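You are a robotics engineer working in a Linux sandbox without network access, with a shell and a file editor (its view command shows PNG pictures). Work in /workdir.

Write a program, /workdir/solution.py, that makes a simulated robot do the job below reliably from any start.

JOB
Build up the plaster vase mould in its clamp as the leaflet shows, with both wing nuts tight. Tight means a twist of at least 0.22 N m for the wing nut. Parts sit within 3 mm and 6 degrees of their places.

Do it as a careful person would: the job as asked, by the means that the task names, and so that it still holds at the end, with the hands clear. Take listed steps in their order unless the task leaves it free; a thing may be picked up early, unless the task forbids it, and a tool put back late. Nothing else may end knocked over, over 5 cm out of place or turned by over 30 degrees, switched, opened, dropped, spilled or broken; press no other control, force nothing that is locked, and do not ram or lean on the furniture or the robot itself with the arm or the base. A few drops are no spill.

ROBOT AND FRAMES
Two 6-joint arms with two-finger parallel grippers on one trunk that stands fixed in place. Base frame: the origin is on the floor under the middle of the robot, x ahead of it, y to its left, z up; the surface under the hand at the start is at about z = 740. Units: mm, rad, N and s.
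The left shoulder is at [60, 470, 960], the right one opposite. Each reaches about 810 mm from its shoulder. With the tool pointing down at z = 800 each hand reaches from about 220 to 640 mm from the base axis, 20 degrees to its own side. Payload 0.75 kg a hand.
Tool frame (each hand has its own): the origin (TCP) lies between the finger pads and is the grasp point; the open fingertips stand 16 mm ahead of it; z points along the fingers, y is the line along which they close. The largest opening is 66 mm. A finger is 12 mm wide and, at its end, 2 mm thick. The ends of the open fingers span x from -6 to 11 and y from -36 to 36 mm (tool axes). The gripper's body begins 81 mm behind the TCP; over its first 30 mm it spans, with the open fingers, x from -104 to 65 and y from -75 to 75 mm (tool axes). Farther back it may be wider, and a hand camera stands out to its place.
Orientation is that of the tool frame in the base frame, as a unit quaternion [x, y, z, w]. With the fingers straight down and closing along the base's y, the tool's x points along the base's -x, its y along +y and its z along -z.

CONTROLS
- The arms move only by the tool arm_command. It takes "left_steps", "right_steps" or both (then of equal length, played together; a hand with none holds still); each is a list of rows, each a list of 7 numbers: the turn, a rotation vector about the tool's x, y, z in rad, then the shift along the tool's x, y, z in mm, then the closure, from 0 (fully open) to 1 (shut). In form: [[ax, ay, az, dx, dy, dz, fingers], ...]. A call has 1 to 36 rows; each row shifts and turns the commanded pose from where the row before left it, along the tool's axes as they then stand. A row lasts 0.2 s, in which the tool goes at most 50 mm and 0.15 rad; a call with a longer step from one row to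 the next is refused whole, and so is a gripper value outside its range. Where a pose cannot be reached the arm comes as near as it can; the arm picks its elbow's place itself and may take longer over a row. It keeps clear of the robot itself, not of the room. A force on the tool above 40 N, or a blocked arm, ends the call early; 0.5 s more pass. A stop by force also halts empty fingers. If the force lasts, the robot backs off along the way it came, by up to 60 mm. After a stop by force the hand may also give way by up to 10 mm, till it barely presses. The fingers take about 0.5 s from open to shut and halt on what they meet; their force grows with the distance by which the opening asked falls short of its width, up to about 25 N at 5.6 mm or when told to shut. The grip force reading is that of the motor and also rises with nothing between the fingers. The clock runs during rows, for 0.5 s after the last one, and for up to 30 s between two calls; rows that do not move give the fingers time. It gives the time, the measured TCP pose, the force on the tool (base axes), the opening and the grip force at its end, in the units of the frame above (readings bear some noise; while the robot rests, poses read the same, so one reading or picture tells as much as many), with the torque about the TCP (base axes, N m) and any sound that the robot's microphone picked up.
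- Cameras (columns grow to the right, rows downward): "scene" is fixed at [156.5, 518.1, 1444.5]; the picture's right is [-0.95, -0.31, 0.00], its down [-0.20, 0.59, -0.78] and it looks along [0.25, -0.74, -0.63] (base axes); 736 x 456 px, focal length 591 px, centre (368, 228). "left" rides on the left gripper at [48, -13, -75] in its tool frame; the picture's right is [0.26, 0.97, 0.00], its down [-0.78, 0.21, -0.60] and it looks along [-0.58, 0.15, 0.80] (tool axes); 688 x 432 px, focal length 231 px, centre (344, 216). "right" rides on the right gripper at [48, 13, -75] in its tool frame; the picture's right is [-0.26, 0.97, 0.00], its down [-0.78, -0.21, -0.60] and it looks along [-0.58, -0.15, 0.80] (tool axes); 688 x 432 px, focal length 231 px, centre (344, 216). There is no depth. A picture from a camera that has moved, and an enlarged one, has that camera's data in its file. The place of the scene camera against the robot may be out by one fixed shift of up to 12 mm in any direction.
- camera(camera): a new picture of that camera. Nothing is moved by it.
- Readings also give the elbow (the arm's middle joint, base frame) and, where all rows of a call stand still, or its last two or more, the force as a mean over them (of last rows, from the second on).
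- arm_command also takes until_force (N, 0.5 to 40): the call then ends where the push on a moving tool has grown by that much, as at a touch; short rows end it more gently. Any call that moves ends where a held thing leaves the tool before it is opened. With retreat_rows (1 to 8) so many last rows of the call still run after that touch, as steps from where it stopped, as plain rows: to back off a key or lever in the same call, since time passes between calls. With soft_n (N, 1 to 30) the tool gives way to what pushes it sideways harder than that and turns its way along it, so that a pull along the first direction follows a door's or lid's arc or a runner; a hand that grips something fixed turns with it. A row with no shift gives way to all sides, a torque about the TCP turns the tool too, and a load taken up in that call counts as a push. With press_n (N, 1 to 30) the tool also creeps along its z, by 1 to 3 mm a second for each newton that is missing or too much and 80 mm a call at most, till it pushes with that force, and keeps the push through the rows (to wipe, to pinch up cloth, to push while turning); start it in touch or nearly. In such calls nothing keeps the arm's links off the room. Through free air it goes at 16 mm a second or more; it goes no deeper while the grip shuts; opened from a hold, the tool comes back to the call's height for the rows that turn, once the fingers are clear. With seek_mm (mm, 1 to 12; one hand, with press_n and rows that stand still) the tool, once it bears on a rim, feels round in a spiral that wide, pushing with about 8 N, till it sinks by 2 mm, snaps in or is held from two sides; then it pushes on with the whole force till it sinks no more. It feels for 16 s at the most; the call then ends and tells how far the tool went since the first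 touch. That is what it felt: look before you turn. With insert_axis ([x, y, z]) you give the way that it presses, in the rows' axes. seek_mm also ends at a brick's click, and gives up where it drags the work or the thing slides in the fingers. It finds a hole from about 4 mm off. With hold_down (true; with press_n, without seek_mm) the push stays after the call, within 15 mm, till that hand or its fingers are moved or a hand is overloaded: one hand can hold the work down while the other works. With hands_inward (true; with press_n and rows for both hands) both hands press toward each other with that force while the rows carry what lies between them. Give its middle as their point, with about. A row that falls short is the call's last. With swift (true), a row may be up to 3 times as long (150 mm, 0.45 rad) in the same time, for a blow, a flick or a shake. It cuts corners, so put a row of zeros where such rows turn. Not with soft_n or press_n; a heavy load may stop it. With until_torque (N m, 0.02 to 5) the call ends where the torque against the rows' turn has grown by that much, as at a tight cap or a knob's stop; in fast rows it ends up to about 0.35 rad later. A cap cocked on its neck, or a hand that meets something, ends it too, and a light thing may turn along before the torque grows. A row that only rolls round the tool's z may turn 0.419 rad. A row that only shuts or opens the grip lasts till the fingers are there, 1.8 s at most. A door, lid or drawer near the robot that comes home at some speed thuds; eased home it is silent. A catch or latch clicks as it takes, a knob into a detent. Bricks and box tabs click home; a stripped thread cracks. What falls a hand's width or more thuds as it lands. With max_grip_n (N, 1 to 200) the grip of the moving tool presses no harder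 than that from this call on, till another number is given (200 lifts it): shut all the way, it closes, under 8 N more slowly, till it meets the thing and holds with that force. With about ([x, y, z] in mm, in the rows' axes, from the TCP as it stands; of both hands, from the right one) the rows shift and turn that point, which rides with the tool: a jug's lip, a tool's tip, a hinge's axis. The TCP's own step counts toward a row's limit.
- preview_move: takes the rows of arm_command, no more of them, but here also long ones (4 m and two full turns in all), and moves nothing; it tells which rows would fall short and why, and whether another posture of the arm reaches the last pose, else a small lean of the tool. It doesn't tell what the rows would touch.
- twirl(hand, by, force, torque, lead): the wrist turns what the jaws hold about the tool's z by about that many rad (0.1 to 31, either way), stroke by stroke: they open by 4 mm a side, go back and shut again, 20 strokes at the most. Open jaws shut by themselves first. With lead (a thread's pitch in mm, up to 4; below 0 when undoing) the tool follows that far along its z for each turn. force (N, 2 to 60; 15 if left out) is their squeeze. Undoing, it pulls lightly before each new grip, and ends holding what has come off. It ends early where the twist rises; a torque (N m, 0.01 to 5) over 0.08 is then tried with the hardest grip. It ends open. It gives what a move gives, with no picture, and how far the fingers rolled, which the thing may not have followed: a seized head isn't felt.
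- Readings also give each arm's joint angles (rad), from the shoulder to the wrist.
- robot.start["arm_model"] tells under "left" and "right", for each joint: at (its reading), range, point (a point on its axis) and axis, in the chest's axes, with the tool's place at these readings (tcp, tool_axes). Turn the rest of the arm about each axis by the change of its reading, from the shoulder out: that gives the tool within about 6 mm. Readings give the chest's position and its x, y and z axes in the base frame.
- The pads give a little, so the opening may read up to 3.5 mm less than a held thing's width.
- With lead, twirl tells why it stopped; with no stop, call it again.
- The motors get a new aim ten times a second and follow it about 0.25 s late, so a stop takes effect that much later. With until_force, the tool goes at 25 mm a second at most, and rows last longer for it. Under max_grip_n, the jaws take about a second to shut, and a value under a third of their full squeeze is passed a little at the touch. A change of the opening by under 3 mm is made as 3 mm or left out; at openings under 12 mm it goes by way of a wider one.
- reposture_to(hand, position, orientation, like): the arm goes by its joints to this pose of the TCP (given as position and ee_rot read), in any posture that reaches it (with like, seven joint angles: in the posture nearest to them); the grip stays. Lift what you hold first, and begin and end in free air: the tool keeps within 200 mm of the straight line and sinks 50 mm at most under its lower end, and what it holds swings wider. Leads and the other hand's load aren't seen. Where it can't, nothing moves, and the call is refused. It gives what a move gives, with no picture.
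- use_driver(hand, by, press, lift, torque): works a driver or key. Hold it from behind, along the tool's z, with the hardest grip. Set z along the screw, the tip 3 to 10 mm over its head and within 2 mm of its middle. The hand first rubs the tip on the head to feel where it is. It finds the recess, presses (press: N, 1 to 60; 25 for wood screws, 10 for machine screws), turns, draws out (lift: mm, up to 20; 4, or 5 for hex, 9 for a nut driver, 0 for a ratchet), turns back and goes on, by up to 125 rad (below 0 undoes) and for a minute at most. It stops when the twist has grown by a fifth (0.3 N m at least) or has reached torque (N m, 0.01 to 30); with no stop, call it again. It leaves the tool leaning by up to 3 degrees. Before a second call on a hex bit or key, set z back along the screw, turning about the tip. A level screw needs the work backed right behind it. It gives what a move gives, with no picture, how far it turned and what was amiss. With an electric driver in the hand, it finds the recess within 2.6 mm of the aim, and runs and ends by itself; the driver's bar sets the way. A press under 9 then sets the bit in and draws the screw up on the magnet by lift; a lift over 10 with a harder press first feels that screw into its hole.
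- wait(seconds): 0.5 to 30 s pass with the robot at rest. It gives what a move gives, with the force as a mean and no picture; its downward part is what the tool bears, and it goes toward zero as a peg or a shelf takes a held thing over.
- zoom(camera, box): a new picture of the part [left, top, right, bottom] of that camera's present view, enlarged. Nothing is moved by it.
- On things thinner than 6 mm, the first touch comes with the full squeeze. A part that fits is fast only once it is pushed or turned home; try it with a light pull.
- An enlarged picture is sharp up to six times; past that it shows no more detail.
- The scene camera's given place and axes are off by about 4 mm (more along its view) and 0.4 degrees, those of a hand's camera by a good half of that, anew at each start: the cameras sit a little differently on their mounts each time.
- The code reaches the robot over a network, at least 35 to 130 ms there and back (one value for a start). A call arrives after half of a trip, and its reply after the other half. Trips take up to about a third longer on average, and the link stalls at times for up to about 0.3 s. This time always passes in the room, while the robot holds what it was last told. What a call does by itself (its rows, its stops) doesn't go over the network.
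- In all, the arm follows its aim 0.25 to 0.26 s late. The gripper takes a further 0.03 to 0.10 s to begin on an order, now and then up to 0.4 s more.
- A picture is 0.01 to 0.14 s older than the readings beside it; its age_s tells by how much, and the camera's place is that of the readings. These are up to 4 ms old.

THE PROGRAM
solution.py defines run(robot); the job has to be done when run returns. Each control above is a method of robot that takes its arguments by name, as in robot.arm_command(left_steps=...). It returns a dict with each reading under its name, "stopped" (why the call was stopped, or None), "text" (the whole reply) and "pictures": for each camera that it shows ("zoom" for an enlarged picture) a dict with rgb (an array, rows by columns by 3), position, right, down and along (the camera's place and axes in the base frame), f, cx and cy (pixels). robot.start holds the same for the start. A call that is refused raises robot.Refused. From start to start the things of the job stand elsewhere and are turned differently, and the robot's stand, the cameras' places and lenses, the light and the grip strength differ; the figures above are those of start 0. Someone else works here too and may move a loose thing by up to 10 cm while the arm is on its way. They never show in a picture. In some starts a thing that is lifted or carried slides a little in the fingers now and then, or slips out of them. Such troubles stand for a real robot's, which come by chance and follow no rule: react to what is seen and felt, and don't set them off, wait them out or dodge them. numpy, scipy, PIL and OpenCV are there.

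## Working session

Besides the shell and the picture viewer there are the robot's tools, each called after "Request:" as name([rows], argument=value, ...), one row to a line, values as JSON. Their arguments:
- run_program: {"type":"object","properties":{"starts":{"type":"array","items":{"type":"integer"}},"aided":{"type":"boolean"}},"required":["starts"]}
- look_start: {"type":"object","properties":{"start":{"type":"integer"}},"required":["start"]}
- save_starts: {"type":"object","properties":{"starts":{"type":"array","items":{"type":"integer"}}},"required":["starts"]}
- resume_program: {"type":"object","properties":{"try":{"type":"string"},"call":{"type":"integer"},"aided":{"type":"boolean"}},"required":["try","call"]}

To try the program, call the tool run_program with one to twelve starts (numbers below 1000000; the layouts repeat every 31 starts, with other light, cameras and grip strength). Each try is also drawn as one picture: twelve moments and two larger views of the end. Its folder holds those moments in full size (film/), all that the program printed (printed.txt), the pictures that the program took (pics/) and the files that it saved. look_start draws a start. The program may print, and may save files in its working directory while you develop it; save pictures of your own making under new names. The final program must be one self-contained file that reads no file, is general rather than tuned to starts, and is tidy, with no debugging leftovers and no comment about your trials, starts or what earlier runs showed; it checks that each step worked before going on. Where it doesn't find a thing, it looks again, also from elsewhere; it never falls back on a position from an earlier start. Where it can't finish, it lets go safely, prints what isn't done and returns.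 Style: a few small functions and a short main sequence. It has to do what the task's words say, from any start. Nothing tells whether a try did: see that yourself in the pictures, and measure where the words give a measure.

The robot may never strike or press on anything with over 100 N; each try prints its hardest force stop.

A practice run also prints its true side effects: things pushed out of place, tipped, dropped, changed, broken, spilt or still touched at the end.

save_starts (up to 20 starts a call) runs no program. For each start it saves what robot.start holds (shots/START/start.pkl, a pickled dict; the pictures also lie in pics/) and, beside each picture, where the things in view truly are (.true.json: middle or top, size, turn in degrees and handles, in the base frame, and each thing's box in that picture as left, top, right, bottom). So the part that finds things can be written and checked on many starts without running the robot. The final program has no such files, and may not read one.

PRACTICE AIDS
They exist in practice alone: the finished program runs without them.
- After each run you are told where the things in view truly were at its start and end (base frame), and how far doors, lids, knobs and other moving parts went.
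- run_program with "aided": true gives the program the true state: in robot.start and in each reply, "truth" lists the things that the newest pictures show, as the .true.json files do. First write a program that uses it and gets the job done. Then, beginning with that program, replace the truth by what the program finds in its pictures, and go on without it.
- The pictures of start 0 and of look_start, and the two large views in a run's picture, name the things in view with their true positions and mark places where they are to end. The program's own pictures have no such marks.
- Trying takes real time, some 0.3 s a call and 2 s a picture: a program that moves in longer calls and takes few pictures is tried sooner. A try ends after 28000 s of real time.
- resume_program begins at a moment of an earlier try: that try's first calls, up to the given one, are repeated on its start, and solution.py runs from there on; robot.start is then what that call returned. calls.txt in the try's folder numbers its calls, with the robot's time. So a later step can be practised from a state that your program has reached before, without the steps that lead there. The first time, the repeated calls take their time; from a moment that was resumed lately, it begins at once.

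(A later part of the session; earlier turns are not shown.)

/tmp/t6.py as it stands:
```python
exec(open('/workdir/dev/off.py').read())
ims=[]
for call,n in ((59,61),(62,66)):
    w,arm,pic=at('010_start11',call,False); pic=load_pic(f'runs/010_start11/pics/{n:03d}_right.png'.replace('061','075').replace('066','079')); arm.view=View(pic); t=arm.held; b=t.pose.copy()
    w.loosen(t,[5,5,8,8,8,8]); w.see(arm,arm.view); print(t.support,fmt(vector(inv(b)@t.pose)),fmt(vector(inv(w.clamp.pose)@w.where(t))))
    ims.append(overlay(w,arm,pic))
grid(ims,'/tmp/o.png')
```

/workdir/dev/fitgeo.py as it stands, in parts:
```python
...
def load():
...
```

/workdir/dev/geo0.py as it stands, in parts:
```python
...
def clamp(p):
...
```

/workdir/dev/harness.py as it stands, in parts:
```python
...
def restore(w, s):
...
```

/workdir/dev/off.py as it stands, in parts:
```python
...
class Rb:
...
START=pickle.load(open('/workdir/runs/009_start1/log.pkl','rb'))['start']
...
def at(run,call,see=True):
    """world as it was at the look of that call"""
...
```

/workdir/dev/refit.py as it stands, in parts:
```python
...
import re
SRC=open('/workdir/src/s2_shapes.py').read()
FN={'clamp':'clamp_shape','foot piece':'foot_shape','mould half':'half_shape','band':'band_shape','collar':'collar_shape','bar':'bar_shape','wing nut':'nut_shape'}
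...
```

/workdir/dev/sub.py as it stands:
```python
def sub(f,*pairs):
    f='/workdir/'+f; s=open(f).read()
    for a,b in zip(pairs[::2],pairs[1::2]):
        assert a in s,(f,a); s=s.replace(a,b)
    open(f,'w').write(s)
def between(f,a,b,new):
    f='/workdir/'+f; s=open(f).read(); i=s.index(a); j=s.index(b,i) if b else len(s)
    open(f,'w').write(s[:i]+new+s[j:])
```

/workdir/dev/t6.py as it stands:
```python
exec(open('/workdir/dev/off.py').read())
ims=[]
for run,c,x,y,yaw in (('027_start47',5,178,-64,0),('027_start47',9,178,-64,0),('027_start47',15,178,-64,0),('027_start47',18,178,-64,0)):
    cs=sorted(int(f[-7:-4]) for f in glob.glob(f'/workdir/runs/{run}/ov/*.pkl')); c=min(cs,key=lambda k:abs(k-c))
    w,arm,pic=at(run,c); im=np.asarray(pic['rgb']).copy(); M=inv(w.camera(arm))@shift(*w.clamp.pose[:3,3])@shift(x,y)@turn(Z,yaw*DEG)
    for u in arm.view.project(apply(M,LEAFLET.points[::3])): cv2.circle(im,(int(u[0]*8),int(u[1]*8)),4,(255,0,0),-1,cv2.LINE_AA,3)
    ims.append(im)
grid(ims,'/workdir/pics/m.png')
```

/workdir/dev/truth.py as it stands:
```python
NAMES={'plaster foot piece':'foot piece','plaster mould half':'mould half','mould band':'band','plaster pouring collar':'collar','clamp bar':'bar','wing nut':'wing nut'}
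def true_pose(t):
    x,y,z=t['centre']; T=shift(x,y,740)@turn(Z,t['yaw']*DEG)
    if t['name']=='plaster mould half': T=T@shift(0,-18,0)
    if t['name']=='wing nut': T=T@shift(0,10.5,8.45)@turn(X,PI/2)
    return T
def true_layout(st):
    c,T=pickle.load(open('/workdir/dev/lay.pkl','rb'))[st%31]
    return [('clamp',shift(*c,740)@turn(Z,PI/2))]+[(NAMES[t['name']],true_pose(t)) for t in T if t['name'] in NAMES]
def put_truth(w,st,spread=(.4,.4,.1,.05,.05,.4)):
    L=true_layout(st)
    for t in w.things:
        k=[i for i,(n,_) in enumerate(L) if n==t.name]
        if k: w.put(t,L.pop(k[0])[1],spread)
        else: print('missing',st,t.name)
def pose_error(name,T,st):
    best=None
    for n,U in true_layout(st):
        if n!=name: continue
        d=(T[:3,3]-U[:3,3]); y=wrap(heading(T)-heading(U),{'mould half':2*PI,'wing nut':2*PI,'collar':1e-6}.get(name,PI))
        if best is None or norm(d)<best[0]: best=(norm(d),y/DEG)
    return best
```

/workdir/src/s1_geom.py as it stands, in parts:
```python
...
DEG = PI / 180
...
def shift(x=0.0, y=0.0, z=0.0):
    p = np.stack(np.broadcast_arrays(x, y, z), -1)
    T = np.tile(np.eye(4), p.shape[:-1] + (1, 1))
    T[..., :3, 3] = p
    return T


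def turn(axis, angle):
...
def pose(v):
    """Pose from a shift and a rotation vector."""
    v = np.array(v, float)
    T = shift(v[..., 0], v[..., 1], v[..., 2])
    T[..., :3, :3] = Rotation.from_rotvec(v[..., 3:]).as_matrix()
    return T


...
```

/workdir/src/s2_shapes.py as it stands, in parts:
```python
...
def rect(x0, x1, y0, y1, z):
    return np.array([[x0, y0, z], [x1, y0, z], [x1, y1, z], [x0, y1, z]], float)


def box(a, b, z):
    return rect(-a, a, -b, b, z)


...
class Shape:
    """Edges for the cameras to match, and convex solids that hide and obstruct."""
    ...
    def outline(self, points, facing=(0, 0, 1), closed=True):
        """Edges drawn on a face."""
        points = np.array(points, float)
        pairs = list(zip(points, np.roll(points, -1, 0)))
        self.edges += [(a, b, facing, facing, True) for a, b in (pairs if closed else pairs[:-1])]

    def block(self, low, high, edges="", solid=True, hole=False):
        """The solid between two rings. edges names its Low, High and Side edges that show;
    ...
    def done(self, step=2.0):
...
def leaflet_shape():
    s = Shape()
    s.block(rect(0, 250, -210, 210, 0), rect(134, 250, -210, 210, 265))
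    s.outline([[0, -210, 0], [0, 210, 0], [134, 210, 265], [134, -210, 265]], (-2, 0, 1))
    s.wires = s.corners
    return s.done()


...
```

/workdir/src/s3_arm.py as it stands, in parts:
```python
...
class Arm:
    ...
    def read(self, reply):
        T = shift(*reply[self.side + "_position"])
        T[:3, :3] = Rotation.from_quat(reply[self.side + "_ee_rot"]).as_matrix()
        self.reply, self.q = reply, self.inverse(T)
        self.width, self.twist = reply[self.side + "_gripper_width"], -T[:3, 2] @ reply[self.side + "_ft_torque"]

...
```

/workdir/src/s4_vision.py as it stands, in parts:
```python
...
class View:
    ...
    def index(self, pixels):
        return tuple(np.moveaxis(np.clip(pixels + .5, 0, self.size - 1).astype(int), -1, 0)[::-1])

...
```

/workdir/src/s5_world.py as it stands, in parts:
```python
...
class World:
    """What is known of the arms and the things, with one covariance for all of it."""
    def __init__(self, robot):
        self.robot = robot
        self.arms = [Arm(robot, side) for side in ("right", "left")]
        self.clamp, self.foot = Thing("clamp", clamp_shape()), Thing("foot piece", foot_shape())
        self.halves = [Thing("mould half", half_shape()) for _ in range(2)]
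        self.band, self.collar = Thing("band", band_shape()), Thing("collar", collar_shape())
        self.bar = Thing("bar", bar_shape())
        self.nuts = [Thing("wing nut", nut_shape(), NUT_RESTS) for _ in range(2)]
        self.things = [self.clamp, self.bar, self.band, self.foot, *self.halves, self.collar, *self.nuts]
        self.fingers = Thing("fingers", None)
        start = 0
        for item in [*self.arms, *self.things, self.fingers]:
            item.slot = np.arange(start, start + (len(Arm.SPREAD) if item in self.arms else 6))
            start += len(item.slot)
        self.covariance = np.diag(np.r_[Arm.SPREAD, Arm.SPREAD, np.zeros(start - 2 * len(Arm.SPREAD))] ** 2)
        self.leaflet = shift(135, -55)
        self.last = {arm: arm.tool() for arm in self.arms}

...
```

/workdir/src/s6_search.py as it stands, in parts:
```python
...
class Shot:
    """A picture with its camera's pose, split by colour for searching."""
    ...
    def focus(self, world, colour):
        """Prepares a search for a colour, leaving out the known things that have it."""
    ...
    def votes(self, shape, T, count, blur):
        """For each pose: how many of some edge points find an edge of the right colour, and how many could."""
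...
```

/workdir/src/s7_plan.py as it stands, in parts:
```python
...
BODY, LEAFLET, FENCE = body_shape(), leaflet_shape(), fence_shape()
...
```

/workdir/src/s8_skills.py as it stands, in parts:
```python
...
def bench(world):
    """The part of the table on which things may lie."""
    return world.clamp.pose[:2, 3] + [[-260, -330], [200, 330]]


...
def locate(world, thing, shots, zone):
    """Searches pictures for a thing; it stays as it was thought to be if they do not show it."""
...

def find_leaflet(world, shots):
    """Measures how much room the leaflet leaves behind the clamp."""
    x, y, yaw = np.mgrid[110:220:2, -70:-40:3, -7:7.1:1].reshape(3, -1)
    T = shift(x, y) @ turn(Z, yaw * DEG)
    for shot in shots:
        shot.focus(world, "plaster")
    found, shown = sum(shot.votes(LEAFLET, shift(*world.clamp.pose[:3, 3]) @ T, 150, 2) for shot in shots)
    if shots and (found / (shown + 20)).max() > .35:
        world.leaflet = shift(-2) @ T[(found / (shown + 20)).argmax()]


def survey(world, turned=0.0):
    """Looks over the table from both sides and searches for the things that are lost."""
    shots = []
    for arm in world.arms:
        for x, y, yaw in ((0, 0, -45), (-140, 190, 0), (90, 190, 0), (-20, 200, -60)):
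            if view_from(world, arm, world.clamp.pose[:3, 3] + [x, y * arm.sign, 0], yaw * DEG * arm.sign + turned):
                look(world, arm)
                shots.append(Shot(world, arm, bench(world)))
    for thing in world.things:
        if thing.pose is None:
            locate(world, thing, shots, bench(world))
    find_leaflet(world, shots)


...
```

```bash
cd /workdir && cat dev/off.py && cat dev/harness.py && cat dev/x1.py && cat dev/sum.sh && ./build.sh && export OMP_NUM_THREADS=1 OPENBLAS_NUM_THREADS=1 && python3 dev/t6.py && ls runs | tail -20
```

```text
import pickle,sys,time,glob,os
from PIL import Image
for f in sorted(glob.glob('/workdir/src/s[0-9]*.py')): exec(compile(open(f).read(),f,'exec'))
exec(open('/workdir/dev/truth.py').read())
np.set_printoptions(precision=2,suppress=True,linewidth=200)
class Rb:
    def __init__(s,start): s.start=start
def overlay(w,arm,pic,scale=1,extra=()):
    v=View(pic); im=cv2.resize(np.asarray(pic['rgb']),None,fx=scale,fy=scale,interpolation=cv2.INTER_CUBIC)
    for t in [*w.things,w.fingers]:
        if t.pose is None: continue
        M=w.relative(arm,t)[0]; i=visible(v,t.shape,M,w.blockers(arm,t))
        for u in (v.project(apply(M,t.shape.points[i]))+.5)*scale-.5: cv2.circle(im,(int(u[0]*8),int(u[1]*8)),4,(255,0,0),-1,cv2.LINE_AA,3)
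    return im
def grid(ims,out,cols=2):
    ims=list(ims)+[ims[0]*0]*(-len(ims)%cols)
    Image.fromarray(np.vstack([np.hstack(ims[i:i+cols]) for i in range(0,len(ims),cols)])).save(out)
exec(open('/workdir/dev/harness.py').read().split('_look = look')[0].split('def overlay')[0])
exec('def snapshot'+open('/workdir/dev/harness.py').read().split('def snapshot')[1].split('def traced')[0])
import json
START=pickle.load(open('/workdir/runs/009_start1/log.pkl','rb'))['start']
def load_pic(path):
    j=json.load(open(path[:-4]+'.json')); j['rgb']=np.array(Image.open(path).convert('RGB')); return j
def at(run,call,see=True):
    """world as it was at the look of that call"""
    w=World(Rb(START)); restore(w,pickle.load(open(f'/workdir/runs/{run}/ov/{call:03d}.pkl','rb')))
    f=f'/workdir/runs/{run}/ov/{call:03d}'
    if os.path.exists(f+'.pic'):
        side,pic,w.truth=pickle.load(open(f+'.pic','rb')); pic['rgb']=cv2.imdecode(pic['rgb'],1); arm=w.arms[side=='left']
    else:
        l=[l for l in open(f'/workdir/runs/{run}/log.txt') if l.startswith('%3d look'%call)][0]; arm=w.arms[l.split()[2]=='l']
        pic=load_pic(f'/workdir/runs/{run}/pics/000_{arm.side}.png'); pic['rgb']=np.array(Image.open(f+'.jpg'))
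    arm.view=View(pic); w.moved(arm)
    if see: w.see(arm)
    return w,arm,pic

# ======================= development harness =======================
import pickle, time, os, sys, traceback
np.set_printoptions(precision=1, suppress=True, linewidth=220)
class Dbg: calls = 0; pics = 0; t0 = time.time(); f = None; truth = None; world = None
def log(*a):
    if Dbg.f is None: Dbg.f = open('log.txt', 'w')
    print('%3d' % Dbg.calls, *a, file=Dbg.f, flush=True)
class Spy:
    def __init__(s, robot): s.r = robot; s.start = robot.start; s.Refused = robot.Refused
    def __getattr__(s, name):
        f = getattr(s.r, name)
        def g(**k):
            Dbg.calls += 1
            r = f(**k)
            if r.get('pictures'): Dbg.pic = list(r['pictures'].values())[0]
            if r.get('truth'): Dbg.truth = r['truth']
            if r.get('stopped'): log('STOPPED', name, r['stopped'])
            for l in r['text'].split('\n'):
                if 'sound' in l or 'heard' in l or 'short' in l or name in ('twirl',) and not l.startswith(('left', 'right', 'chest', 'clock')): log('TEXT', l[:200])
            return r
        return g
def fmt(v): return np.array2string(np.r_[v[:3], np.array(v[3:]) / DEG], separator=' ')
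def overlay(w, arm, scale=1):
    v = arm.view; im = cv2.resize(np.uint8((v.rgb - 4).clip(0, 255)), None, fx=scale, fy=scale)
    for t in w.things:
        if t.pose is None: continue
        M = w.relative(arm, t)[0]; i = visible(v, t.shape, M, w.blockers(arm, t))
        for u in (v.project(apply(M, t.shape.points[i])) + .5) * scale - .5: cv2.circle(im, (int(u[0] * 8), int(u[1] * 8)), 4, (255, 0, 0), -1, cv2.LINE_AA, 3)
    return im
_look = look
def look(world, arm, anew=None):
    before = arm.tool(); hb = arm.held.pose.copy() if arm.held else None
    state = pickle.dumps(snapshot(world))
    seen = _look(world, arm, anew)
    os.makedirs('ov', exist_ok=True); cv2.imwrite('ov/%03d.jpg' % Dbg.calls, overlay(world, arm)[..., ::-1]); open('ov/%03d.pkl' % Dbg.calls, 'wb').write(state)
    pickle.dump((arm.side, {**Dbg.pic, 'rgb': cv2.imencode('.png', np.asarray(Dbg.pic['rgb']))[1]}, Dbg.truth), open('ov/%03d.pic' % Dbg.calls, 'wb'))
    log('look', arm.side[0] + ' anew' * bool(anew), ' '.join('%s%s%d' % (t.name[:2], '' if s else '!', 100 * t.support) for t, s in seen.items() if s is not None), 'dtool', fmt(arm.offset(before, TIPS)),
        '' if hb is None else 'dheld' + fmt(vector(inv(hb) @ arm.held.pose)))
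    return seen
def snapshot(w):
    return dict(arms=[{k: (tuple(v) if k == 'grasp' and v else v if k != 'held' or v is None else w.things.index(v)) for k, v in a.__dict__.items() if k not in ('robot', 'view', 'reply')} for a in w.arms],
                things=[{k: (v if k != 'holder' or v is None else w.arms.index(v)) for k, v in t.__dict__.items() if k not in ('shape', 'rests', 'seat')} for t in w.things],
                cov=w.covariance, last=[w.last[a] for a in w.arms], leaflet=w.leaflet, calls=Dbg.calls, order=[w.things.index(t) for t in w.halves + w.nuts])
def restore(w, s):
    for a, d in zip(w.arms, s['arms']):
        a.__dict__.update(d); a.grasp = a.grasp and Grasp(*a.grasp[:3], *a.grasp[-2:]); a.held = None if d['held'] is None else w.things[d['held']]
    for t, d in zip(w.things, s['things']):
        t.__dict__.update(d); t.holder = None if d['holder'] is None else w.arms[d['holder']]
    w.covariance, w.leaflet, Dbg.calls = s['cov'], s.get('leaflet', shift(s.get('back', 0), -55)), s['calls']; w.last = dict(zip(w.arms, s['last']))
    order = s.get('order')
    if not order:
        far = lambda t: t.placed and not t.holder and t.pose is not None and t.pose[0, 3] - w.clamp.pose[0, 3] + 20 * t.pose[0, 1]
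        order = sorted([4, 5], key=lambda i: -(far(w.things[i]) or 0)) + sorted([7, 8], key=lambda i: w.things[i].placed and w.things[i].pose[1, 3] - w.clamp.pose[1, 3])
    keep = [t.pose for t in w.things]
    for k, i in enumerate(order): w.things[i].pose = shift(-k, k)
    assign_seats(w)
    for t, p in zip(w.things, keep): t.pose = p
def traced(name, show=lambda *a, **k: '', after=lambda r, *a, **k: None, owner=None):
    f = getattr(owner, name) if owner else globals()[name]
    def g(*a, **k):
        s = show(*a, **k)
        if s is not None: log(name.upper(), s, 't%d' % (time.time() - Dbg.t0))
        r = f(*a, **k); s = after(r, *a, **k)
        if s is not None: log(' ', name, s)
        return r
    if owner: setattr(owner, name, g)
    else: globals()[name] = g
def rel(w, t): return fmt(np.r_[(inv(w.clamp.pose) @ w.where(t))[:3, 3], vector(inv(w.clamp.pose) @ w.where(t))[3:]])
acos = lambda v: np.arccos(np.clip(v, -1, 1))
none = lambda *a, **k: None
traced('pick', lambda w, a, t, g: '%s %s w%g lean %d tw %s at %s' % (a.side, t.name, g.width, acos(-entry(w, t, g)[2, 2]) / DEG, g.use, rel(w, t)), lambda r, w, a, t, g: 'in hand vs plan ' + fmt(vector(g.pose @ t.pose)))
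traced('set_down'); traced('insert'); traced('put_aside'); traced('make_room'); traced('survey'); traced('find_clamp')
traced('travel', none, lambda r, w, a, T: fmt(a.offset(T, TIPS)))
traced('locate', none, lambda r, w, t, *s: '%s %s %s' % (t.name, r, rel(w, t) if r else ''))
traced('search', none, lambda r, w, t, *a: '%s %.2f' % (t.name, r[1]))
traced('push_home', none, lambda r, w, h: None); traced('find_leaflet', none, lambda r, w, s: fmt(vector(w.leaflet)))
traced('leave_in_place', lambda w, a, *_: rel(w, a.held), lambda r, w, a, *_: ' '.join(t.name[:2] + rel(w, t) for t in w.things[1:] if t.pose is not None and norm((t.pose - w.clamp.pose)[:2, 3]) < 90))
traced('move', none, lambda r, a, *P, **k: '%s miss %s F %s' % ('touch' if k.get('touching') else '', fmt(a.offset(P[-1], a.held.pose[:3, 3] if a.held else TIPS)), np.array(a.reply[a.side + '_force'])), Arm)
traced('trim', none, lambda r, a, T, p, *_: '%s %s' % (r, fmt(a.offset(T, p))), Arm)
traced('grip', none, lambda r, a, o, *_, **k: '%g -> %.1f %.1fN' % (o, a.width, a.reply[a.side + '_finger_force']), Arm)
traced('roll', none, lambda r, a, by, **k: '%.2f -> %.2f aim %.2f twist %.2f F %s' % (by, a.q[5], a.aim[5], a.twist, np.array(a.reply[a.side + '_force'])), Arm)
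traced('plan', none, lambda r, w, t, *a: '%s %s %s w%g lean %d t%d' % (r[0].side, r[3], r[1].use, r[1].width, acos(-(r[2] @ r[1].pose)[2, 2]) / DEG, time.time() - Dbg.t0))
traced('sits', none, lambda r, w, t, *a: '%s %s %s' % (t.name, r, misfit(t)[1]))
traced('inspect', none, lambda r, w, t, *y: '%s %s %s s%.2f' % (t.name, rel(w, t), misfit(t)[1], t.support)); traced('carry'); traced('draw_out')
traced('sink', none, lambda r, a, d: '%.1f %s F %s' % (d, rel(Dbg.world, a.held), np.array(a.reply[a.side + '_force'])), Arm)
traced('check_hold', none, lambda r, w, a, *_: '%s %s' % (r and round(r, 1), rel(w, a.held)))
traced('start_thread', after=lambda r, w, a: '%s %s' % (r, rel(w, a.held)))
traced('follow', none, lambda r, a, P, **k: None if not k.get('touching') or len(P) > 12 or not a.held or a.held.name != 'wing nut' else '%s F %s' % (rel(Dbg.world, a.held), np.array(a.reply[a.side + '_force'])), Arm)
traced('fork_post', none, lambda r, w, n: '%s %d' % (r[0].side, acos(r[1][2, 2]) / DEG))
traced('fork_pose', none, lambda r, w, a, n, t: rel(w, n))
traced('screw', lambda w, *a: save(w) or ''); traced('bring', lambda w, t, *a: save(w) or t.name)
def note(t): log('TROUBLE', t)
def save(w):
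    Dbg.world = w
    pickle.dump(snapshot(w), open('state%03d.pkl' % Dbg.calls, 'wb')); log('SAVED', Dbg.calls)
_run = run
def run(robot):
    try:
        _run(Spy(robot)); log('END t%d' % (time.time() - Dbg.t0))
    except Exception:
        log(traceback.format_exc()); print(traceback.format_exc()[-100:])
_build = build
def build(w):
    Dbg.world = w
    try:
        _build(w); log('DONE')
    except Exception:
        log('FAILED', traceback.format_exc()); raise
#!/bin/bash
# one line per run: parts with their calls, troubles
for d in "$@"; do echo "== $d"; awk '/ BRING | SCREW /{printf "%s %s%s ", $1, ($2=="SCREW"?"SCREW":$3), ""} / sits .*False/{printf "\n   %s\n", $0} /TROUBLE|STOPPED|TEXT|DONE|FAILED|^Trouble|Error/{if ($0 !~ /twist|torque/) printf "\n   %s\n", substr($0,1,130)}' /workdir/runs/$d/log.txt | grep -v '^ *$' | uniq; echo; done
1827 solution.py
024_start6
024_start7
024_start8
024_start9
025_start8
026_start16
027_start10
027_start11
027_start12
027_start14
027_start18
027_start34
027_start37
027_start38
027_start39
027_start46
027_start47
027_start48
028_start10
029_start10
```

View /workdir/pics/m.png

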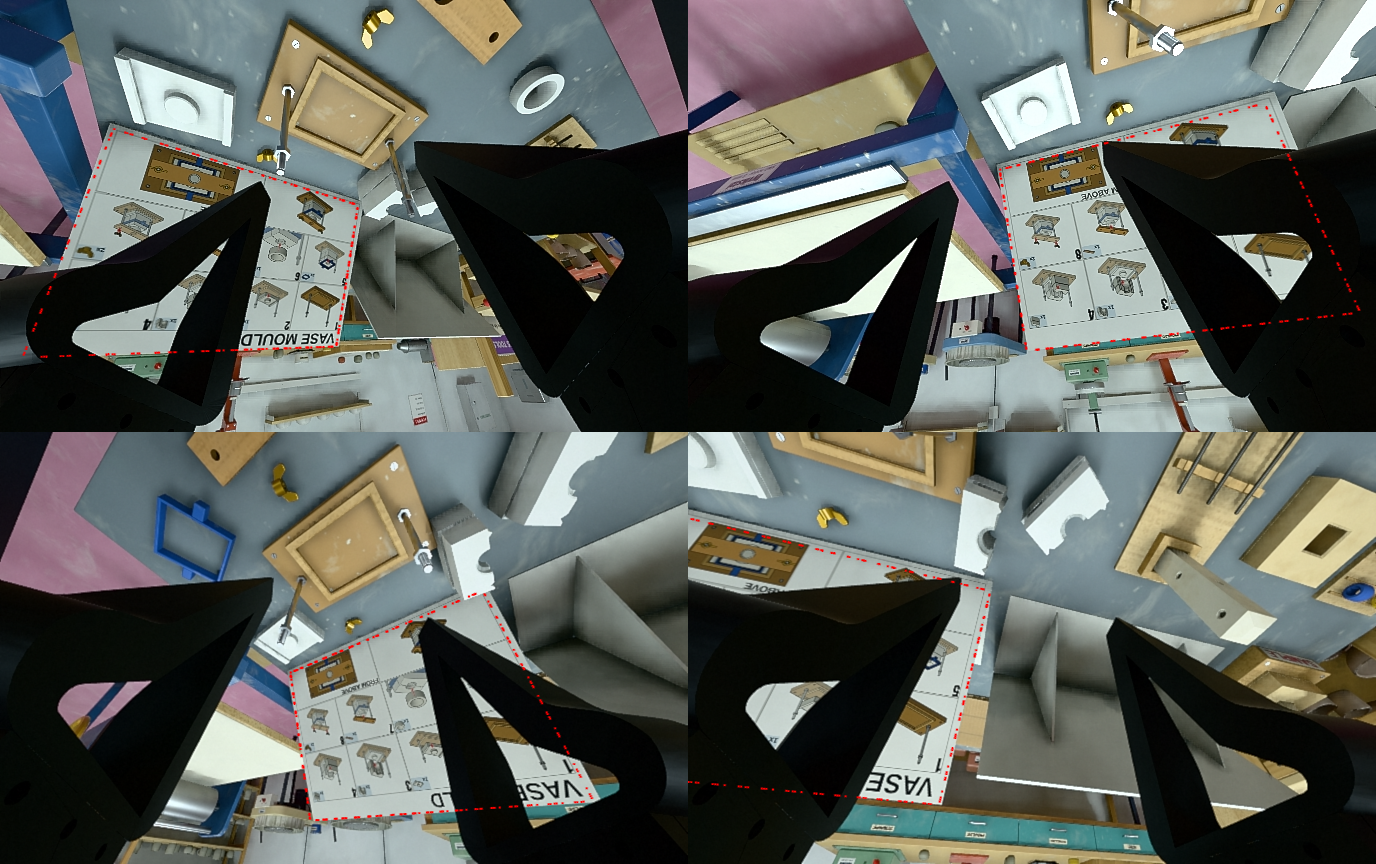

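```bash
cd /workdir && cat > dev/t7.py <<'E'
exec(open('/workdir/dev/off.py').read())
from scipy.optimize import minimize
data=[]
for d in sorted(glob.glob('/workdir/runs/027*'))[:8]:
    run=d.split('/')[-1]; first=min(int(f[-7:-4]) for f in glob.glob(d+'/state*.pkl'))
    calls=[c for c in sorted(int(f[-7:-4]) for f in glob.glob(d+'/ov/*.pkl')) if c<=first][1:]
    shots=[]; tr=None
    for c in calls:
        w,arm,pic=at(run,c); shots.append(Shot(w,arm,bench(w))); tr=tr or next((t for t in w.truth if t['name']=='mould leaflet'),None)
    w=World(Rb(START)); restore(w,pickle.load(open(f'{d}/state{first:03d}.pkl','rb')))
    for s in shots: s.focus(w,'plaster')
    c=pickle.load(open('/workdir/dev/lay.pkl','rb'))[int(run.split('start')[1])%31][0]
    T=shift(*w.clamp.pose[:3,3])@shift(tr['centre'][0]-c[0],tr['centre'][1]-c[1])@turn(Z,(tr['yaw']+90)*DEG)
    data.append((shots,T)); print(run,tr,flush=True)
def score(a,b):
    a,b=np.array(a,float),np.array(b,float)
    s=Shape(); s.block(box(1,1,0),box(1,1,1)); s.edges=[(a,b,(-2,0,1),(-2,0,1),True)]; s.done(8.)
    f=n=0
    for shots,T in data:
        for sh in shots:
            v=sh.votes(s,T[None],200,1.5); f+=v[0,0]; n+=v[1,0]
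    return f/(n+1)
print('lower edge')
for z in (0,3,6,10,15):
    print(z,np.array([score([x,-200,z],[x,200,z]) for x in range(-104,-70,2)]))
print('top edge', list(range(30,100,5)))
for z in range(240,280,4):
    print(z,np.array([score([x,-200,z],[x,200,z]) for x in range(30,100,5)]))
E
export OMP_NUM_THREADS=1 OPENBLAS_NUM_THREADS=1; time python3 dev/t7.py
```

```text
027_start10 {'name': 'mould leaflet', 'centre': [743.0, -39.0, 873.0], 'size': [420.0, 193.0, 265.0], 'yaw': -93.0, 'tilt': 0, 'foot_top_z': [740.0, 1005.0]}
027_start11 {'name': 'mould leaflet', 'centre': [689.0, -85.0, 873.0], 'size': [420.0, 193.0, 265.0], 'yaw': -90.0, 'tilt': 0, 'foot_top_z': [740.0, 1005.0]}
027_start12 {'name': 'mould leaflet', 'centre': [767.0, -136.0, 873.0], 'size': [420.0, 193.0, 265.0], 'yaw': -91.0, 'tilt': 0, 'foot_top_z': [740.0, 1005.0]}
027_start14 {'name': 'mould leaflet', 'centre': [716.0, -137.0, 873.0], 'size': [420.0, 193.0, 265.0], 'yaw': -88.0, 'tilt': 0, 'foot_top_z': [740.0, 1005.0]}
027_start18 {'name': 'mould leaflet', 'centre': [704.0, -191.0, 873.0], 'size': [420.0, 193.0, 265.0], 'yaw': -90.0, 'tilt': 0, 'foot_top_z': [740.0, 1005.0]}
027_start34 {'name': 'mould leaflet', 'centre': [722.0, -130.0, 873.0], 'size': [420.0, 193.0, 265.0], 'yaw': -90.0, 'tilt': 0, 'foot_top_z': [740.0, 1005.0]}
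027_start37 {'name': 'mould leaflet', 'centre': [764.0, -130.0, 873.0], 'size': [420.0, 193.0, 265.0], 'yaw': -90.0, 'tilt': 0, 'foot_top_z': [740.0, 1005.0]}
027_start38 {'name': 'mould leaflet', 'centre': [781.0, 9.0, 873.0], 'size': [420.0, 193.0, 265.0], 'yaw': -91.0, 'tilt': 0, 'foot_top_z': [740.0, 1005.0]}
lower edge
0 [0.2 0.3 0.3 0.4 0.4 0.5 0.6 0.5 0.4 0.3 0.4 0.4 0.5 0.5 0.5 0.4 0.3]
3 [0.3 0.3 0.4 0.4 0.5 0.6 0.5 0.4 0.3 0.4 0.5 0.5 0.5 0.5 0.4 0.3 0.2]
6 [0.3 0.4 0.4 0.5 0.6 0.5 0.3 0.3 0.4 0.5 0.6 0.5 0.4 0.3 0.2 0.2 0.2]
10 [0.4 0.5 0.5 0.5 0.4 0.3 0.3 0.5 0.6 0.6 0.5 0.3 0.2 0.2 0.2 0.1 0.1]
15 [0.5 0.5 0.4 0.3 0.4 0.5 0.6 0.6 0.4 0.3 0.2 0.2 0.2 0.1 0.1 0.1 0.1]
top edge [30, 35, 40, 45, 50, 55, 60, 65, 70, 75, 80, 85, 90, 95]
240 [0.6 0.7 0.7 0.5 0.4 0.4 0.3 0.3 0.3 0.2 0.2 0.2 0.1 0.1]
244 [0.5 0.4 0.4 0.3 0.3 0.2 0.2 0.2 0.2 0.1 0.1 0.1 0.1 0.1]
248 [0.3 0.2 0.2 0.2 0.2 0.1 0.1 0.1 0.1 0.1 0.1 0.1 0.2 0.2]
252 [0.2 0.1 0.1 0.1 0.1 0.1 0.1 0.1 0.2 0.2 0.2 0.2 0.2 0.2]
256 [0.1 0.1 0.1 0.1 0.1 0.2 0.2 0.2 0.3 0.3 0.3 0.3 0.4 0.5]
260 [0.2 0.2 0.2 0.2 0.3 0.3 0.3 0.3 0.4 0.5 0.7 0.7 0.7 0.6]
264 [0.3 0.3 0.3 0.3 0.4 0.6 0.7 0.8 0.7 0.6 0.5 0.4 0.3 0.3]
268 [0.4 0.6 0.7 0.8 0.7 0.5 0.4 0.3 0.3 0.2 0.2 0.2 0.2 0.2]
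272 [0.6 0.5 0.4 0.3 0.2 0.2 0.2 0.2 0.2 0.2 0.2 0.2 0.2 0.2]
276 [0.2 0.2 0.2 0.2 0.2 0.2 0.2 0.2 0.2 0.2 0.2 0.2 0.2 0.2]
real	0m45.812s
user	0m32.556s
sys	0m13.357s
```

```bash
cd /workdir && python3 - <<'E'
exec(open('dev/sub.py').read())
import re
p='src/s2_shapes.py'; s=open(p).read()
s=s.replace("""rect(134, 250, -210, 210, 265))
    s.outline([[0, -210, 0], [0, 210, 0], [134, 210, 265], [134, -210, 265]], (-2, 0, 1))""","""rect(152, 250, -210, 210, 265))
    s.outline([[3, -210, 2], [3, 210, 2], [156, 210, 265], [156, -210, 265]], (-2, 0, 1))""")
open(p,'w').write(s)
E
cat > dev/t5.py <<'E'
exec(open('/workdir/dev/off.py').read())
for d in sorted(glob.glob('/workdir/runs/027*')):
    run=d.split('/')[-1]; first=min(int(f[-7:-4]) for f in glob.glob(d+'/state*.pkl'))
    calls=[c for c in sorted(int(f[-7:-4]) for f in glob.glob(d+'/ov/*.pkl')) if c<=first][1:]
    shots=[]; tr=None
    for c in calls:
        w,arm,pic=at(run,c); shots.append(Shot(w,arm,bench(w))); tr=tr or next((t for t in w.truth if t['name']=='mould leaflet'),None)
    w=World(Rb(START)); restore(w,pickle.load(open(f'{d}/state{first:03d}.pkl','rb'))); t0=time.time()
    x, y, yaw = np.mgrid[110:220:2, -67:-42:4, -6:6.1:1.5].reshape(3, -1); T = shift(x, y) @ turn(Z, yaw * DEG)
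    for s in shots: s.focus(w,'plaster')
    found, shown = sum(shot.votes(LEAFLET, shift(*w.clamp.pose[:3, 3]) @ T, 100, 2) for shot in shots); sc=found/(shown+20); k=sc.argmax()
    c=pickle.load(open('/workdir/dev/lay.pkl','rb'))[int(run.split('start')[1])%31][0]
    print(run,x[k],y[k],yaw[k],'%.2f %.2f'%(sc[k],sc[abs(x-x[k])>6].max()),'true',tr['centre'][0]-c[0]-96.5,round(tr['centre'][1]-c[1]-96*np.sin((tr['yaw']+90)*DEG)),tr['yaw']+90,'t%.1f'%(time.time()-t0),flush=True)
E
export OMP_NUM_THREADS=1 OPENBLAS_NUM_THREADS=1; time python3 dev/t5.py
```

```text
027_start10 152.0 -55.0 -3.0 0.65 0.60 true 156.5 -54 -3.0 t1.9
027_start11 148.0 -51.0 0.0 0.63 0.58 true 152.5 -55 0.0 t1.9
027_start12 180.0 -55.0 -1.5 0.63 0.59 true 180.5 -54 -1.0 t2.1
027_start14 180.0 -63.0 1.5 0.62 0.58 true 179.5 -60 2.0 t1.3
027_start18 166.0 -59.0 0.0 0.64 0.59 true 167.5 -61 0.0 t1.7
027_start34 134.0 -51.0 -1.5 0.66 0.59 true 135.5 -50 0.0 t0.9
027_start37 178.0 -51.0 0.0 0.72 0.62 true 177.5 -50 0.0 t1.2
027_start38 194.0 -63.0 -1.5 0.67 0.60 true 194.5 -59 -1.0 t1.2
027_start39 188.0 -51.0 -4.5 0.60 0.57 true 186.5 -52 -3.0 t1.0
027_start46 152.0 -55.0 0.0 0.61 0.57 true 152.5 -55 0.0 t1.5
027_start47 160.0 -63.0 0.0 0.67 0.58 true 160.5 -63 1.0 t1.3
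027_start48 178.0 -55.0 -3.0 0.67 0.62 true 180.5 -58 -2.0 t1.1
real	1m3.761s
user	0m57.920s
sys	0m6.317s
```

```bash
cd /workdir && cat dev/sub.py && python3 - <<'E'
p='src/s8_skills.py'; s=open(p).read()
a=s.index('def find_leaflet'); b=s.index('def survey')
s=s[:a]+'''def find_leaflet(world, shots):
    """Measures how much room the leaflet leaves behind the clamp."""
    x, y, yaw = np.mgrid[110:220:2, -71:-38:4, -6:6.1:1.5].reshape(3, -1)
    T = shift(x, y) @ turn(Z, yaw * DEG)
    found, shown = sum(shot.votes(LEAFLET, shift(*world.clamp.pose[:3, 3]) @ T, 100, 2) for shot in shots)
    score = found / (shown + 20)
    if score.max() > .5:
        world.leaflet = T[score.argmax()]


'''+s[b:]
s=s.replace('''    for thing in world.things:
        if thing.pose is None:
            locate(world, thing, shots, bench(world))
    find_leaflet(world, shots)
''','''    if not shots:
        return
    for thing in world.things:
        if thing.pose is None:
            locate(world, thing, shots, bench(world))
    for shot in shots:
        shot.focus(world, "plaster")
    find_leaflet(world, shots)
''')
open(p,'w').write(s)
p='src/s5_world.py'; s=open(p).read()
s=s.replace("self.leaflet = shift(135, -55)","self.leaflet = shift(125, -55)")
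open(p,'w').write(s)
E
./build.sh dev/harness.py dev/x1.py; cat dev/x1.py; export OMP_NUM_THREADS=1 OPENBLAS_NUM_THREADS=1; (python3 dev/tplan.py 17 13 16 14 10 0 1 2 3 4 > /tmp/tp1.txt 2>&1 &) ; sleep 1
```

```text
def sub(f,*pairs):
    f='/workdir/'+f; s=open(f).read()
    for a,b in zip(pairs[::2],pairs[1::2]):
        assert a in s,(f,a); s=s.replace(a,b)
    open(f,'w').write(s)
def between(f,a,b,new):
    f='/workdir/'+f; s=open(f).read(); i=s.index(a); j=s.index(b,i) if b else len(s)
    open(f,'w').write(s[:i]+new+s[j:])
1939 solution.py
_run = run
def run(robot):
    try:
        _run(Spy(robot)); log('END t%d' % (time.time() - Dbg.t0))
    except Exception:
        log(traceback.format_exc()); print(traceback.format_exc()[-100:])
_build = build
def build(w):
    Dbg.world = w
    try:
        _build(w); log('DONE')
    except Exception:
        log('FAILED', traceback.format_exc()); raise
```

Request:
run_program(starts=[10], aided=true)

```text
start 10: the program ran to its end; ended at 1765 s after 723 calls; force stops 0; side effects: none; picture: runs/030_start10/film.png
truly, at the start (base frame, mm): plaster foot piece middle [567.0, -197.0, 754.0], turned -106.0 degrees; plaster mould half middle [566.0, 163.0, 780.0], turned 149.0 degrees; plaster mould half middle [451.0, 273.0, 780.0], turned 124.0 degrees; mould band middle [396.0, -195.0, 748.0], turned 100.0 degrees; plaster pouring collar middle [318.0, 186.0, 754.0], turned -75.0 degrees; clamp bar middle [330.0, 6.0, 747.0], turned -105.0 degrees; wing nut middle [367.0, 273.0, 748.0], turned 74.0 degrees; wing nut middle [417.0, 126.0, 748.0], turned 51.0 degrees; firing rod middle [405.0, 360.0, 763.0], turned 0.0 degrees; drilled post middle [545.0, 400.0, 838.0], turned -90.0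 degrees; firing rod middle [405.0, 400.0, 763.0], turned 0.0 degrees; firing rod middle [405.0, 440.0, 763.0], turned 0.0 degrees; rod rest middle [450.0, 400.0, 753.0], turned -90.0 degrees
truly, at the end (base frame, mm): plaster foot piece middle [490.0, 21.0, 772.0], turned -90.0 degrees; plaster mould half middle [472.0, 20.0, 816.0], turned 91.0 degrees; mould band middle [490.0, 20.0, 829.0], turned -90.0 degrees; plaster pouring collar middle [490.0, 21.0, 863.0], turned -161.0 degrees; clamp bar middle [490.0, 21.0, 885.0], turned -90.0 degrees; wing nut middle [490.0, 102.0, 903.0], turned 24.0 degrees; wing nut middle [490.0, -62.0, 903.0], turned 141.0 degrees; firing rod middle [405.0, 400.0, 763.0], turned 0.0 degrees; firing rod middle [405.0, 360.0, 763.0], turned 0.0 degrees; firing rod middle [405.0, 440.0, 763.0], turned 0.0 degrees; drilled post middle [545.0, 400.0, 838.0], turned -90.0 degrees; rod rest middle [450.0, 400.0, 753.0], turned -90.0 degrees; square foot middle [470.0, 560.0, 759.0], turned -90.0 degrees
truly, parts that move: slab roller bed slides from 0 (shut) to 480 (open) mm: 0 at the start, 0 to 0 on the way, 0 at the end
The mould is built up in its clamp and both wing nuts are tight.
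```

```bash
cd /workdir; dev/sum.sh 030_start10; cat /tmp/tp1.txt; grep -n "BRING" runs/030_start10/log.txt; awk '/BRING mould/{c++} c==2' runs/030_start10/log.txt | grep -v ' look ' | cut -c1-170 | head -70
```

```text
== 030_start10
21 foot 76 mould 129 mould 200 mould 202 band 240 collar 280 bar 323 wing 390 SCREW 526 wing 576 SCREW 
   696 STOPPED arm_command stopped in row 3 (left hand): the held thing left the tool; the commanded pose is now the measured one
699 wing 702 SCREW 
   721 DONE

17 |fo r7/7|mo l18F/18T r25S8/25T r24F/24|mo !found no way FAIL found no way to move the mould half 115
13 |*wi r21h/21L|fo r0/0|mo r48S16/48T r12F/12|mo l18F/18|ba r10/10|co l21/21|ba r16/16|wi r0h/0L l0h/45A r33/12 sr2|wi r0h/45A l37/8 sl8 sr2 26
16 |*wi l35D/35L|fo r7/7T r42/42|mo l6F/6|mo l0F/0|ba r35/35|co l7/7|ba l8/8|wi l0h/45A r29/16 sr14|wi r21h/45A l41/4 sl0 sr14 49
14 |*wi r21/21L|*wi l14D/14L|fo r0/0|mo l0F/0T r30F/30T r0F/0|mo r36F/36T r0F/0|ba r10/10|co r21/21|ba r16/16|wi l0h/45A r33/12 sr0|wi r0h/45A l29/16 sl16 sr0 30
10 |fo r42/42|mo l12F/12T l30F/30|mo l24F/24|ba r20/20|co l21/21|ba l28/28|wi l14D/14L l0h/45A r33/12 sr14|wi l42/48T l12/12 sl8 sr14 61
0 |*wi r21h/21L|fo r0/0|mo l18F/18T r18F/18|mo l25S8/25T r18F/18|ba r10/10|co r14/14|ba r0/0|wi l0h/45A r33/12 sr0|wi l7h/45A r37/8 sr8 sr0 29
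1 |*wi r21H/21L|fo r7/7|mo l36F/36T r18F/18|mo l0F/0T r38S1/38T r0F/0|ba r10/10|co r21/21|ba r16/16|wi l21h/45A r34/12 sr2|wi l0h/45A r33/12T r28/28 sl22 sr2 111
2 |*wi r42D/42L|fo r7/7|mo l18F/18T l30F/30|mo l24F/24|ba r10/10|co l21/21|ba r16/16|wi l7h/48A r34/12 sr2|wi l21h/21L r0h/45A l37/8 sl8 sr2 43
3 |fo r7/7|mo l24F/24T r30F/30|mo l0F/0T r30F/30|ba r10/10|co l42/42|ba r16/16|wi l0h/45A r33/12 sr2|wi r42/48T l28/28 sl22 sr2 29
4 |fo r0/0|mo l0F/0T l30F/30|mo l24F/24|ba r10/10|co l21/21|ba r12/12|wi l21h/45A r34/12 sr2|wi l45/45T l12/12 sl8 sr2 25
42: 21 BRING foot piece t123
117: 76 BRING mould half t366
189:129 BRING mould half t521
261:200 BRING mould half t710
267:202 BRING band t718
314:240 BRING collar t812
361:280 BRING bar t917
410:323 BRING wing nut t1025
642:526 BRING wing nut t1676
836:699 BRING wing nut t2165
129 BRING mould half t521
129   plan left goal wide w37 lean 23 t521
129 PICK left mould half w37 lean 23 tw wide at [264.2  24.   -0.6   0.2   0.   34.1] t521
131   travel [ 0.4  1.2 -5.6  0.8  0.4  0. ]
133   move  miss [-0.6  0.8 -2.1  0.4  0.3 -0.4] F [-2.6  0.   2.5]
135   move  miss [ 0.9  0.5 -0.4  0.  -0.1 -0.1] F [-4.8  2.9  3.1]
135   trim True [ 0.9  0.5 -0.4  0.  -0.1 -0.1]
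136   move  miss [ 1.7  0.4  0.8  0.1 -0.2 -0.2] F [-5.7  2.   2.5]
137   grip 0 -> 36.5 27.0N
138   move  miss [ 2.7 -1.1  3.4 -0.6 -0.3  0.4] F [-0.8  0.1 -8. ]
139   check_hold 1.9 [263.5  26.   26.6  -0.4  -0.2  32.8]
139   pick in hand vs plan [-1.7 -0.7  0.3 -0.5  0.8 -0.6]
139   plan left goal wide w37 lean 23 t546
139 INSERT  t546
139 CARRY  t546
142   check_hold 0.3 [  6.4  25.8 194.8  -0.3  -0.1   2. ]
144   check_hold 0.1 [-0.  24.6 67.  -0.2  0.1 -0.1]
145   move  miss [-0.8 -0.3  1.5 -0.6 -0.2  0.3] F [ 2.5 -2.6  0. ]
146   check_hold 0.1 [-0.2 11.2 54.2 -0.2 -0.2 -0.2]
147   move  miss [-1.5 -0.   0.7 -0.1 -0.1 -0.3] F [ 11.7 -10.3  -2.6]
148   trim True [-0.1  0.6  0.7  0.  -0.3  0.3]
149   check_hold 0.0 [-0.7 12.7 49.7  0.1  0.2 -0.2]
152   sink 11.7 [ 2.8 16.2 38.3  0.9 -0.4 -0.3] F [-4.9  4.   5.5]
153   check_hold 5.7 [ 6.7 16.  39.9  0.6 -3.9 -0.1]
154   move touch miss [ 0.8 -0.1  0.5  0.1 -0.2 -0.2] F [ 11.2 -10.3  -1.3]
155   trim True [ 0.2 -0.3  0.3  0.3  0.2  0.1]
158   sink 4.2 [-0.2 13.1 38.3 -0.1  1.1  0.3] F [ 0.2 -0.1  7.8]
159   check_hold 7.6 [ 5.4 13.2 39.9 -0.1 -3.9  0.4]
160   move touch miss [-0.1 -5.7  4.3 -0.7 -0.2 -0.2] F [ 4.6 -4.2 -5.6]
161   move  miss [-0.1 -4.   5.5 -0.3 -0.2 -0.2] F [ 11.7 -10.   -4.5]
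162   check_hold 0.6 [ 3.5 12.3 50.5 -0.2  0.2  0. ]
163   move  miss [-0.2 -0.9 -3.  -0.2  0.4  0.1] F [-9.   8.4 -1.5]
169   trim False [-0.6 -1.7  1.8 -0.2 -0.2  0. ]
170   check_hold 0.1 [ 1.2 11.7 48.4 -0.2  0.  -0.1]
176   trim False [-0.4 -0.9 -0.   0.1 -0.   0.2]
177   check_hold 0.1 [ 0.9 12.1 50.  -0.2  0.3 -0.1]
180   sink 11.9 [ 1.9 14.7 41.8  0.5 -0.3 -0.2] F [-9.1  5.3  2.1]
181   check_hold 1.6 [ 2.9 14.4 42.2  0.4 -1.2 -0.2]
182   move touch miss [ 2.5  0.7  2.1 -0.1 -0.6 -0.3] F [ 9.4 -7.5 -3.6]
184   trim True [ 0.6  0.1  0.9  0.4 -0.2  0.2]
187   sink 3.6 [ 0.7 15.  36.6  0.6  0.5  0. ] F [-3.3  4.4  3. ]
188   check_hold 0.3 [ 0.8 15.  36.4  0.7  0.3  0. ]
188 LEAVE_IN_PLACE [ 0.8 15.  36.4  0.7  0.3  0. ] t663
189   grip 40.5 -> 40.3 0.1N
190   move  miss [ 1.4  0.1 -2.1  0.3 -0.4 -0.2] F [-0.5  0.2 -4.3]
190   leave_in_place fo[   0.8    0.7   18.    -0.2    0.3 -179.9] mo[ 0.8 15.  36.4  0.7  0.3  0. ] mo[  1.    0.6  36.4  -0.2   0.5 179.5]
192   travel [ 0.1  1.9 -6.8  0.3  1.1 -0.5]
194   move  miss [-0.9  2.5 -2.9  0.4  0.5 -0.4] F [-6.5  7.9  2.4]
196   move touch miss [ 1.3  0.1  1.2  0.1 -0.4 -0. ] F [-9.   9.4  1. ]
197   trim True [-0.1 -0.3  0.6 -0.2  0.6  0.2]
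198   move touch miss [ 0.5 -0.9  2.3 -0.3 -0.3  0.1] F [  8.8 -11.3  -2.4]
199   travel [ 0.6  0.1  1.5  0.2 -0.   0.7]
200   inspect mould half [ 1.5  0.4 36.   0.2 -0.1 -0.1] [0.8 0.  0.2 0.1] s0.90
200   sits mould half True [0.8 0.  0.2 0.1]
200 SAVED 200
```

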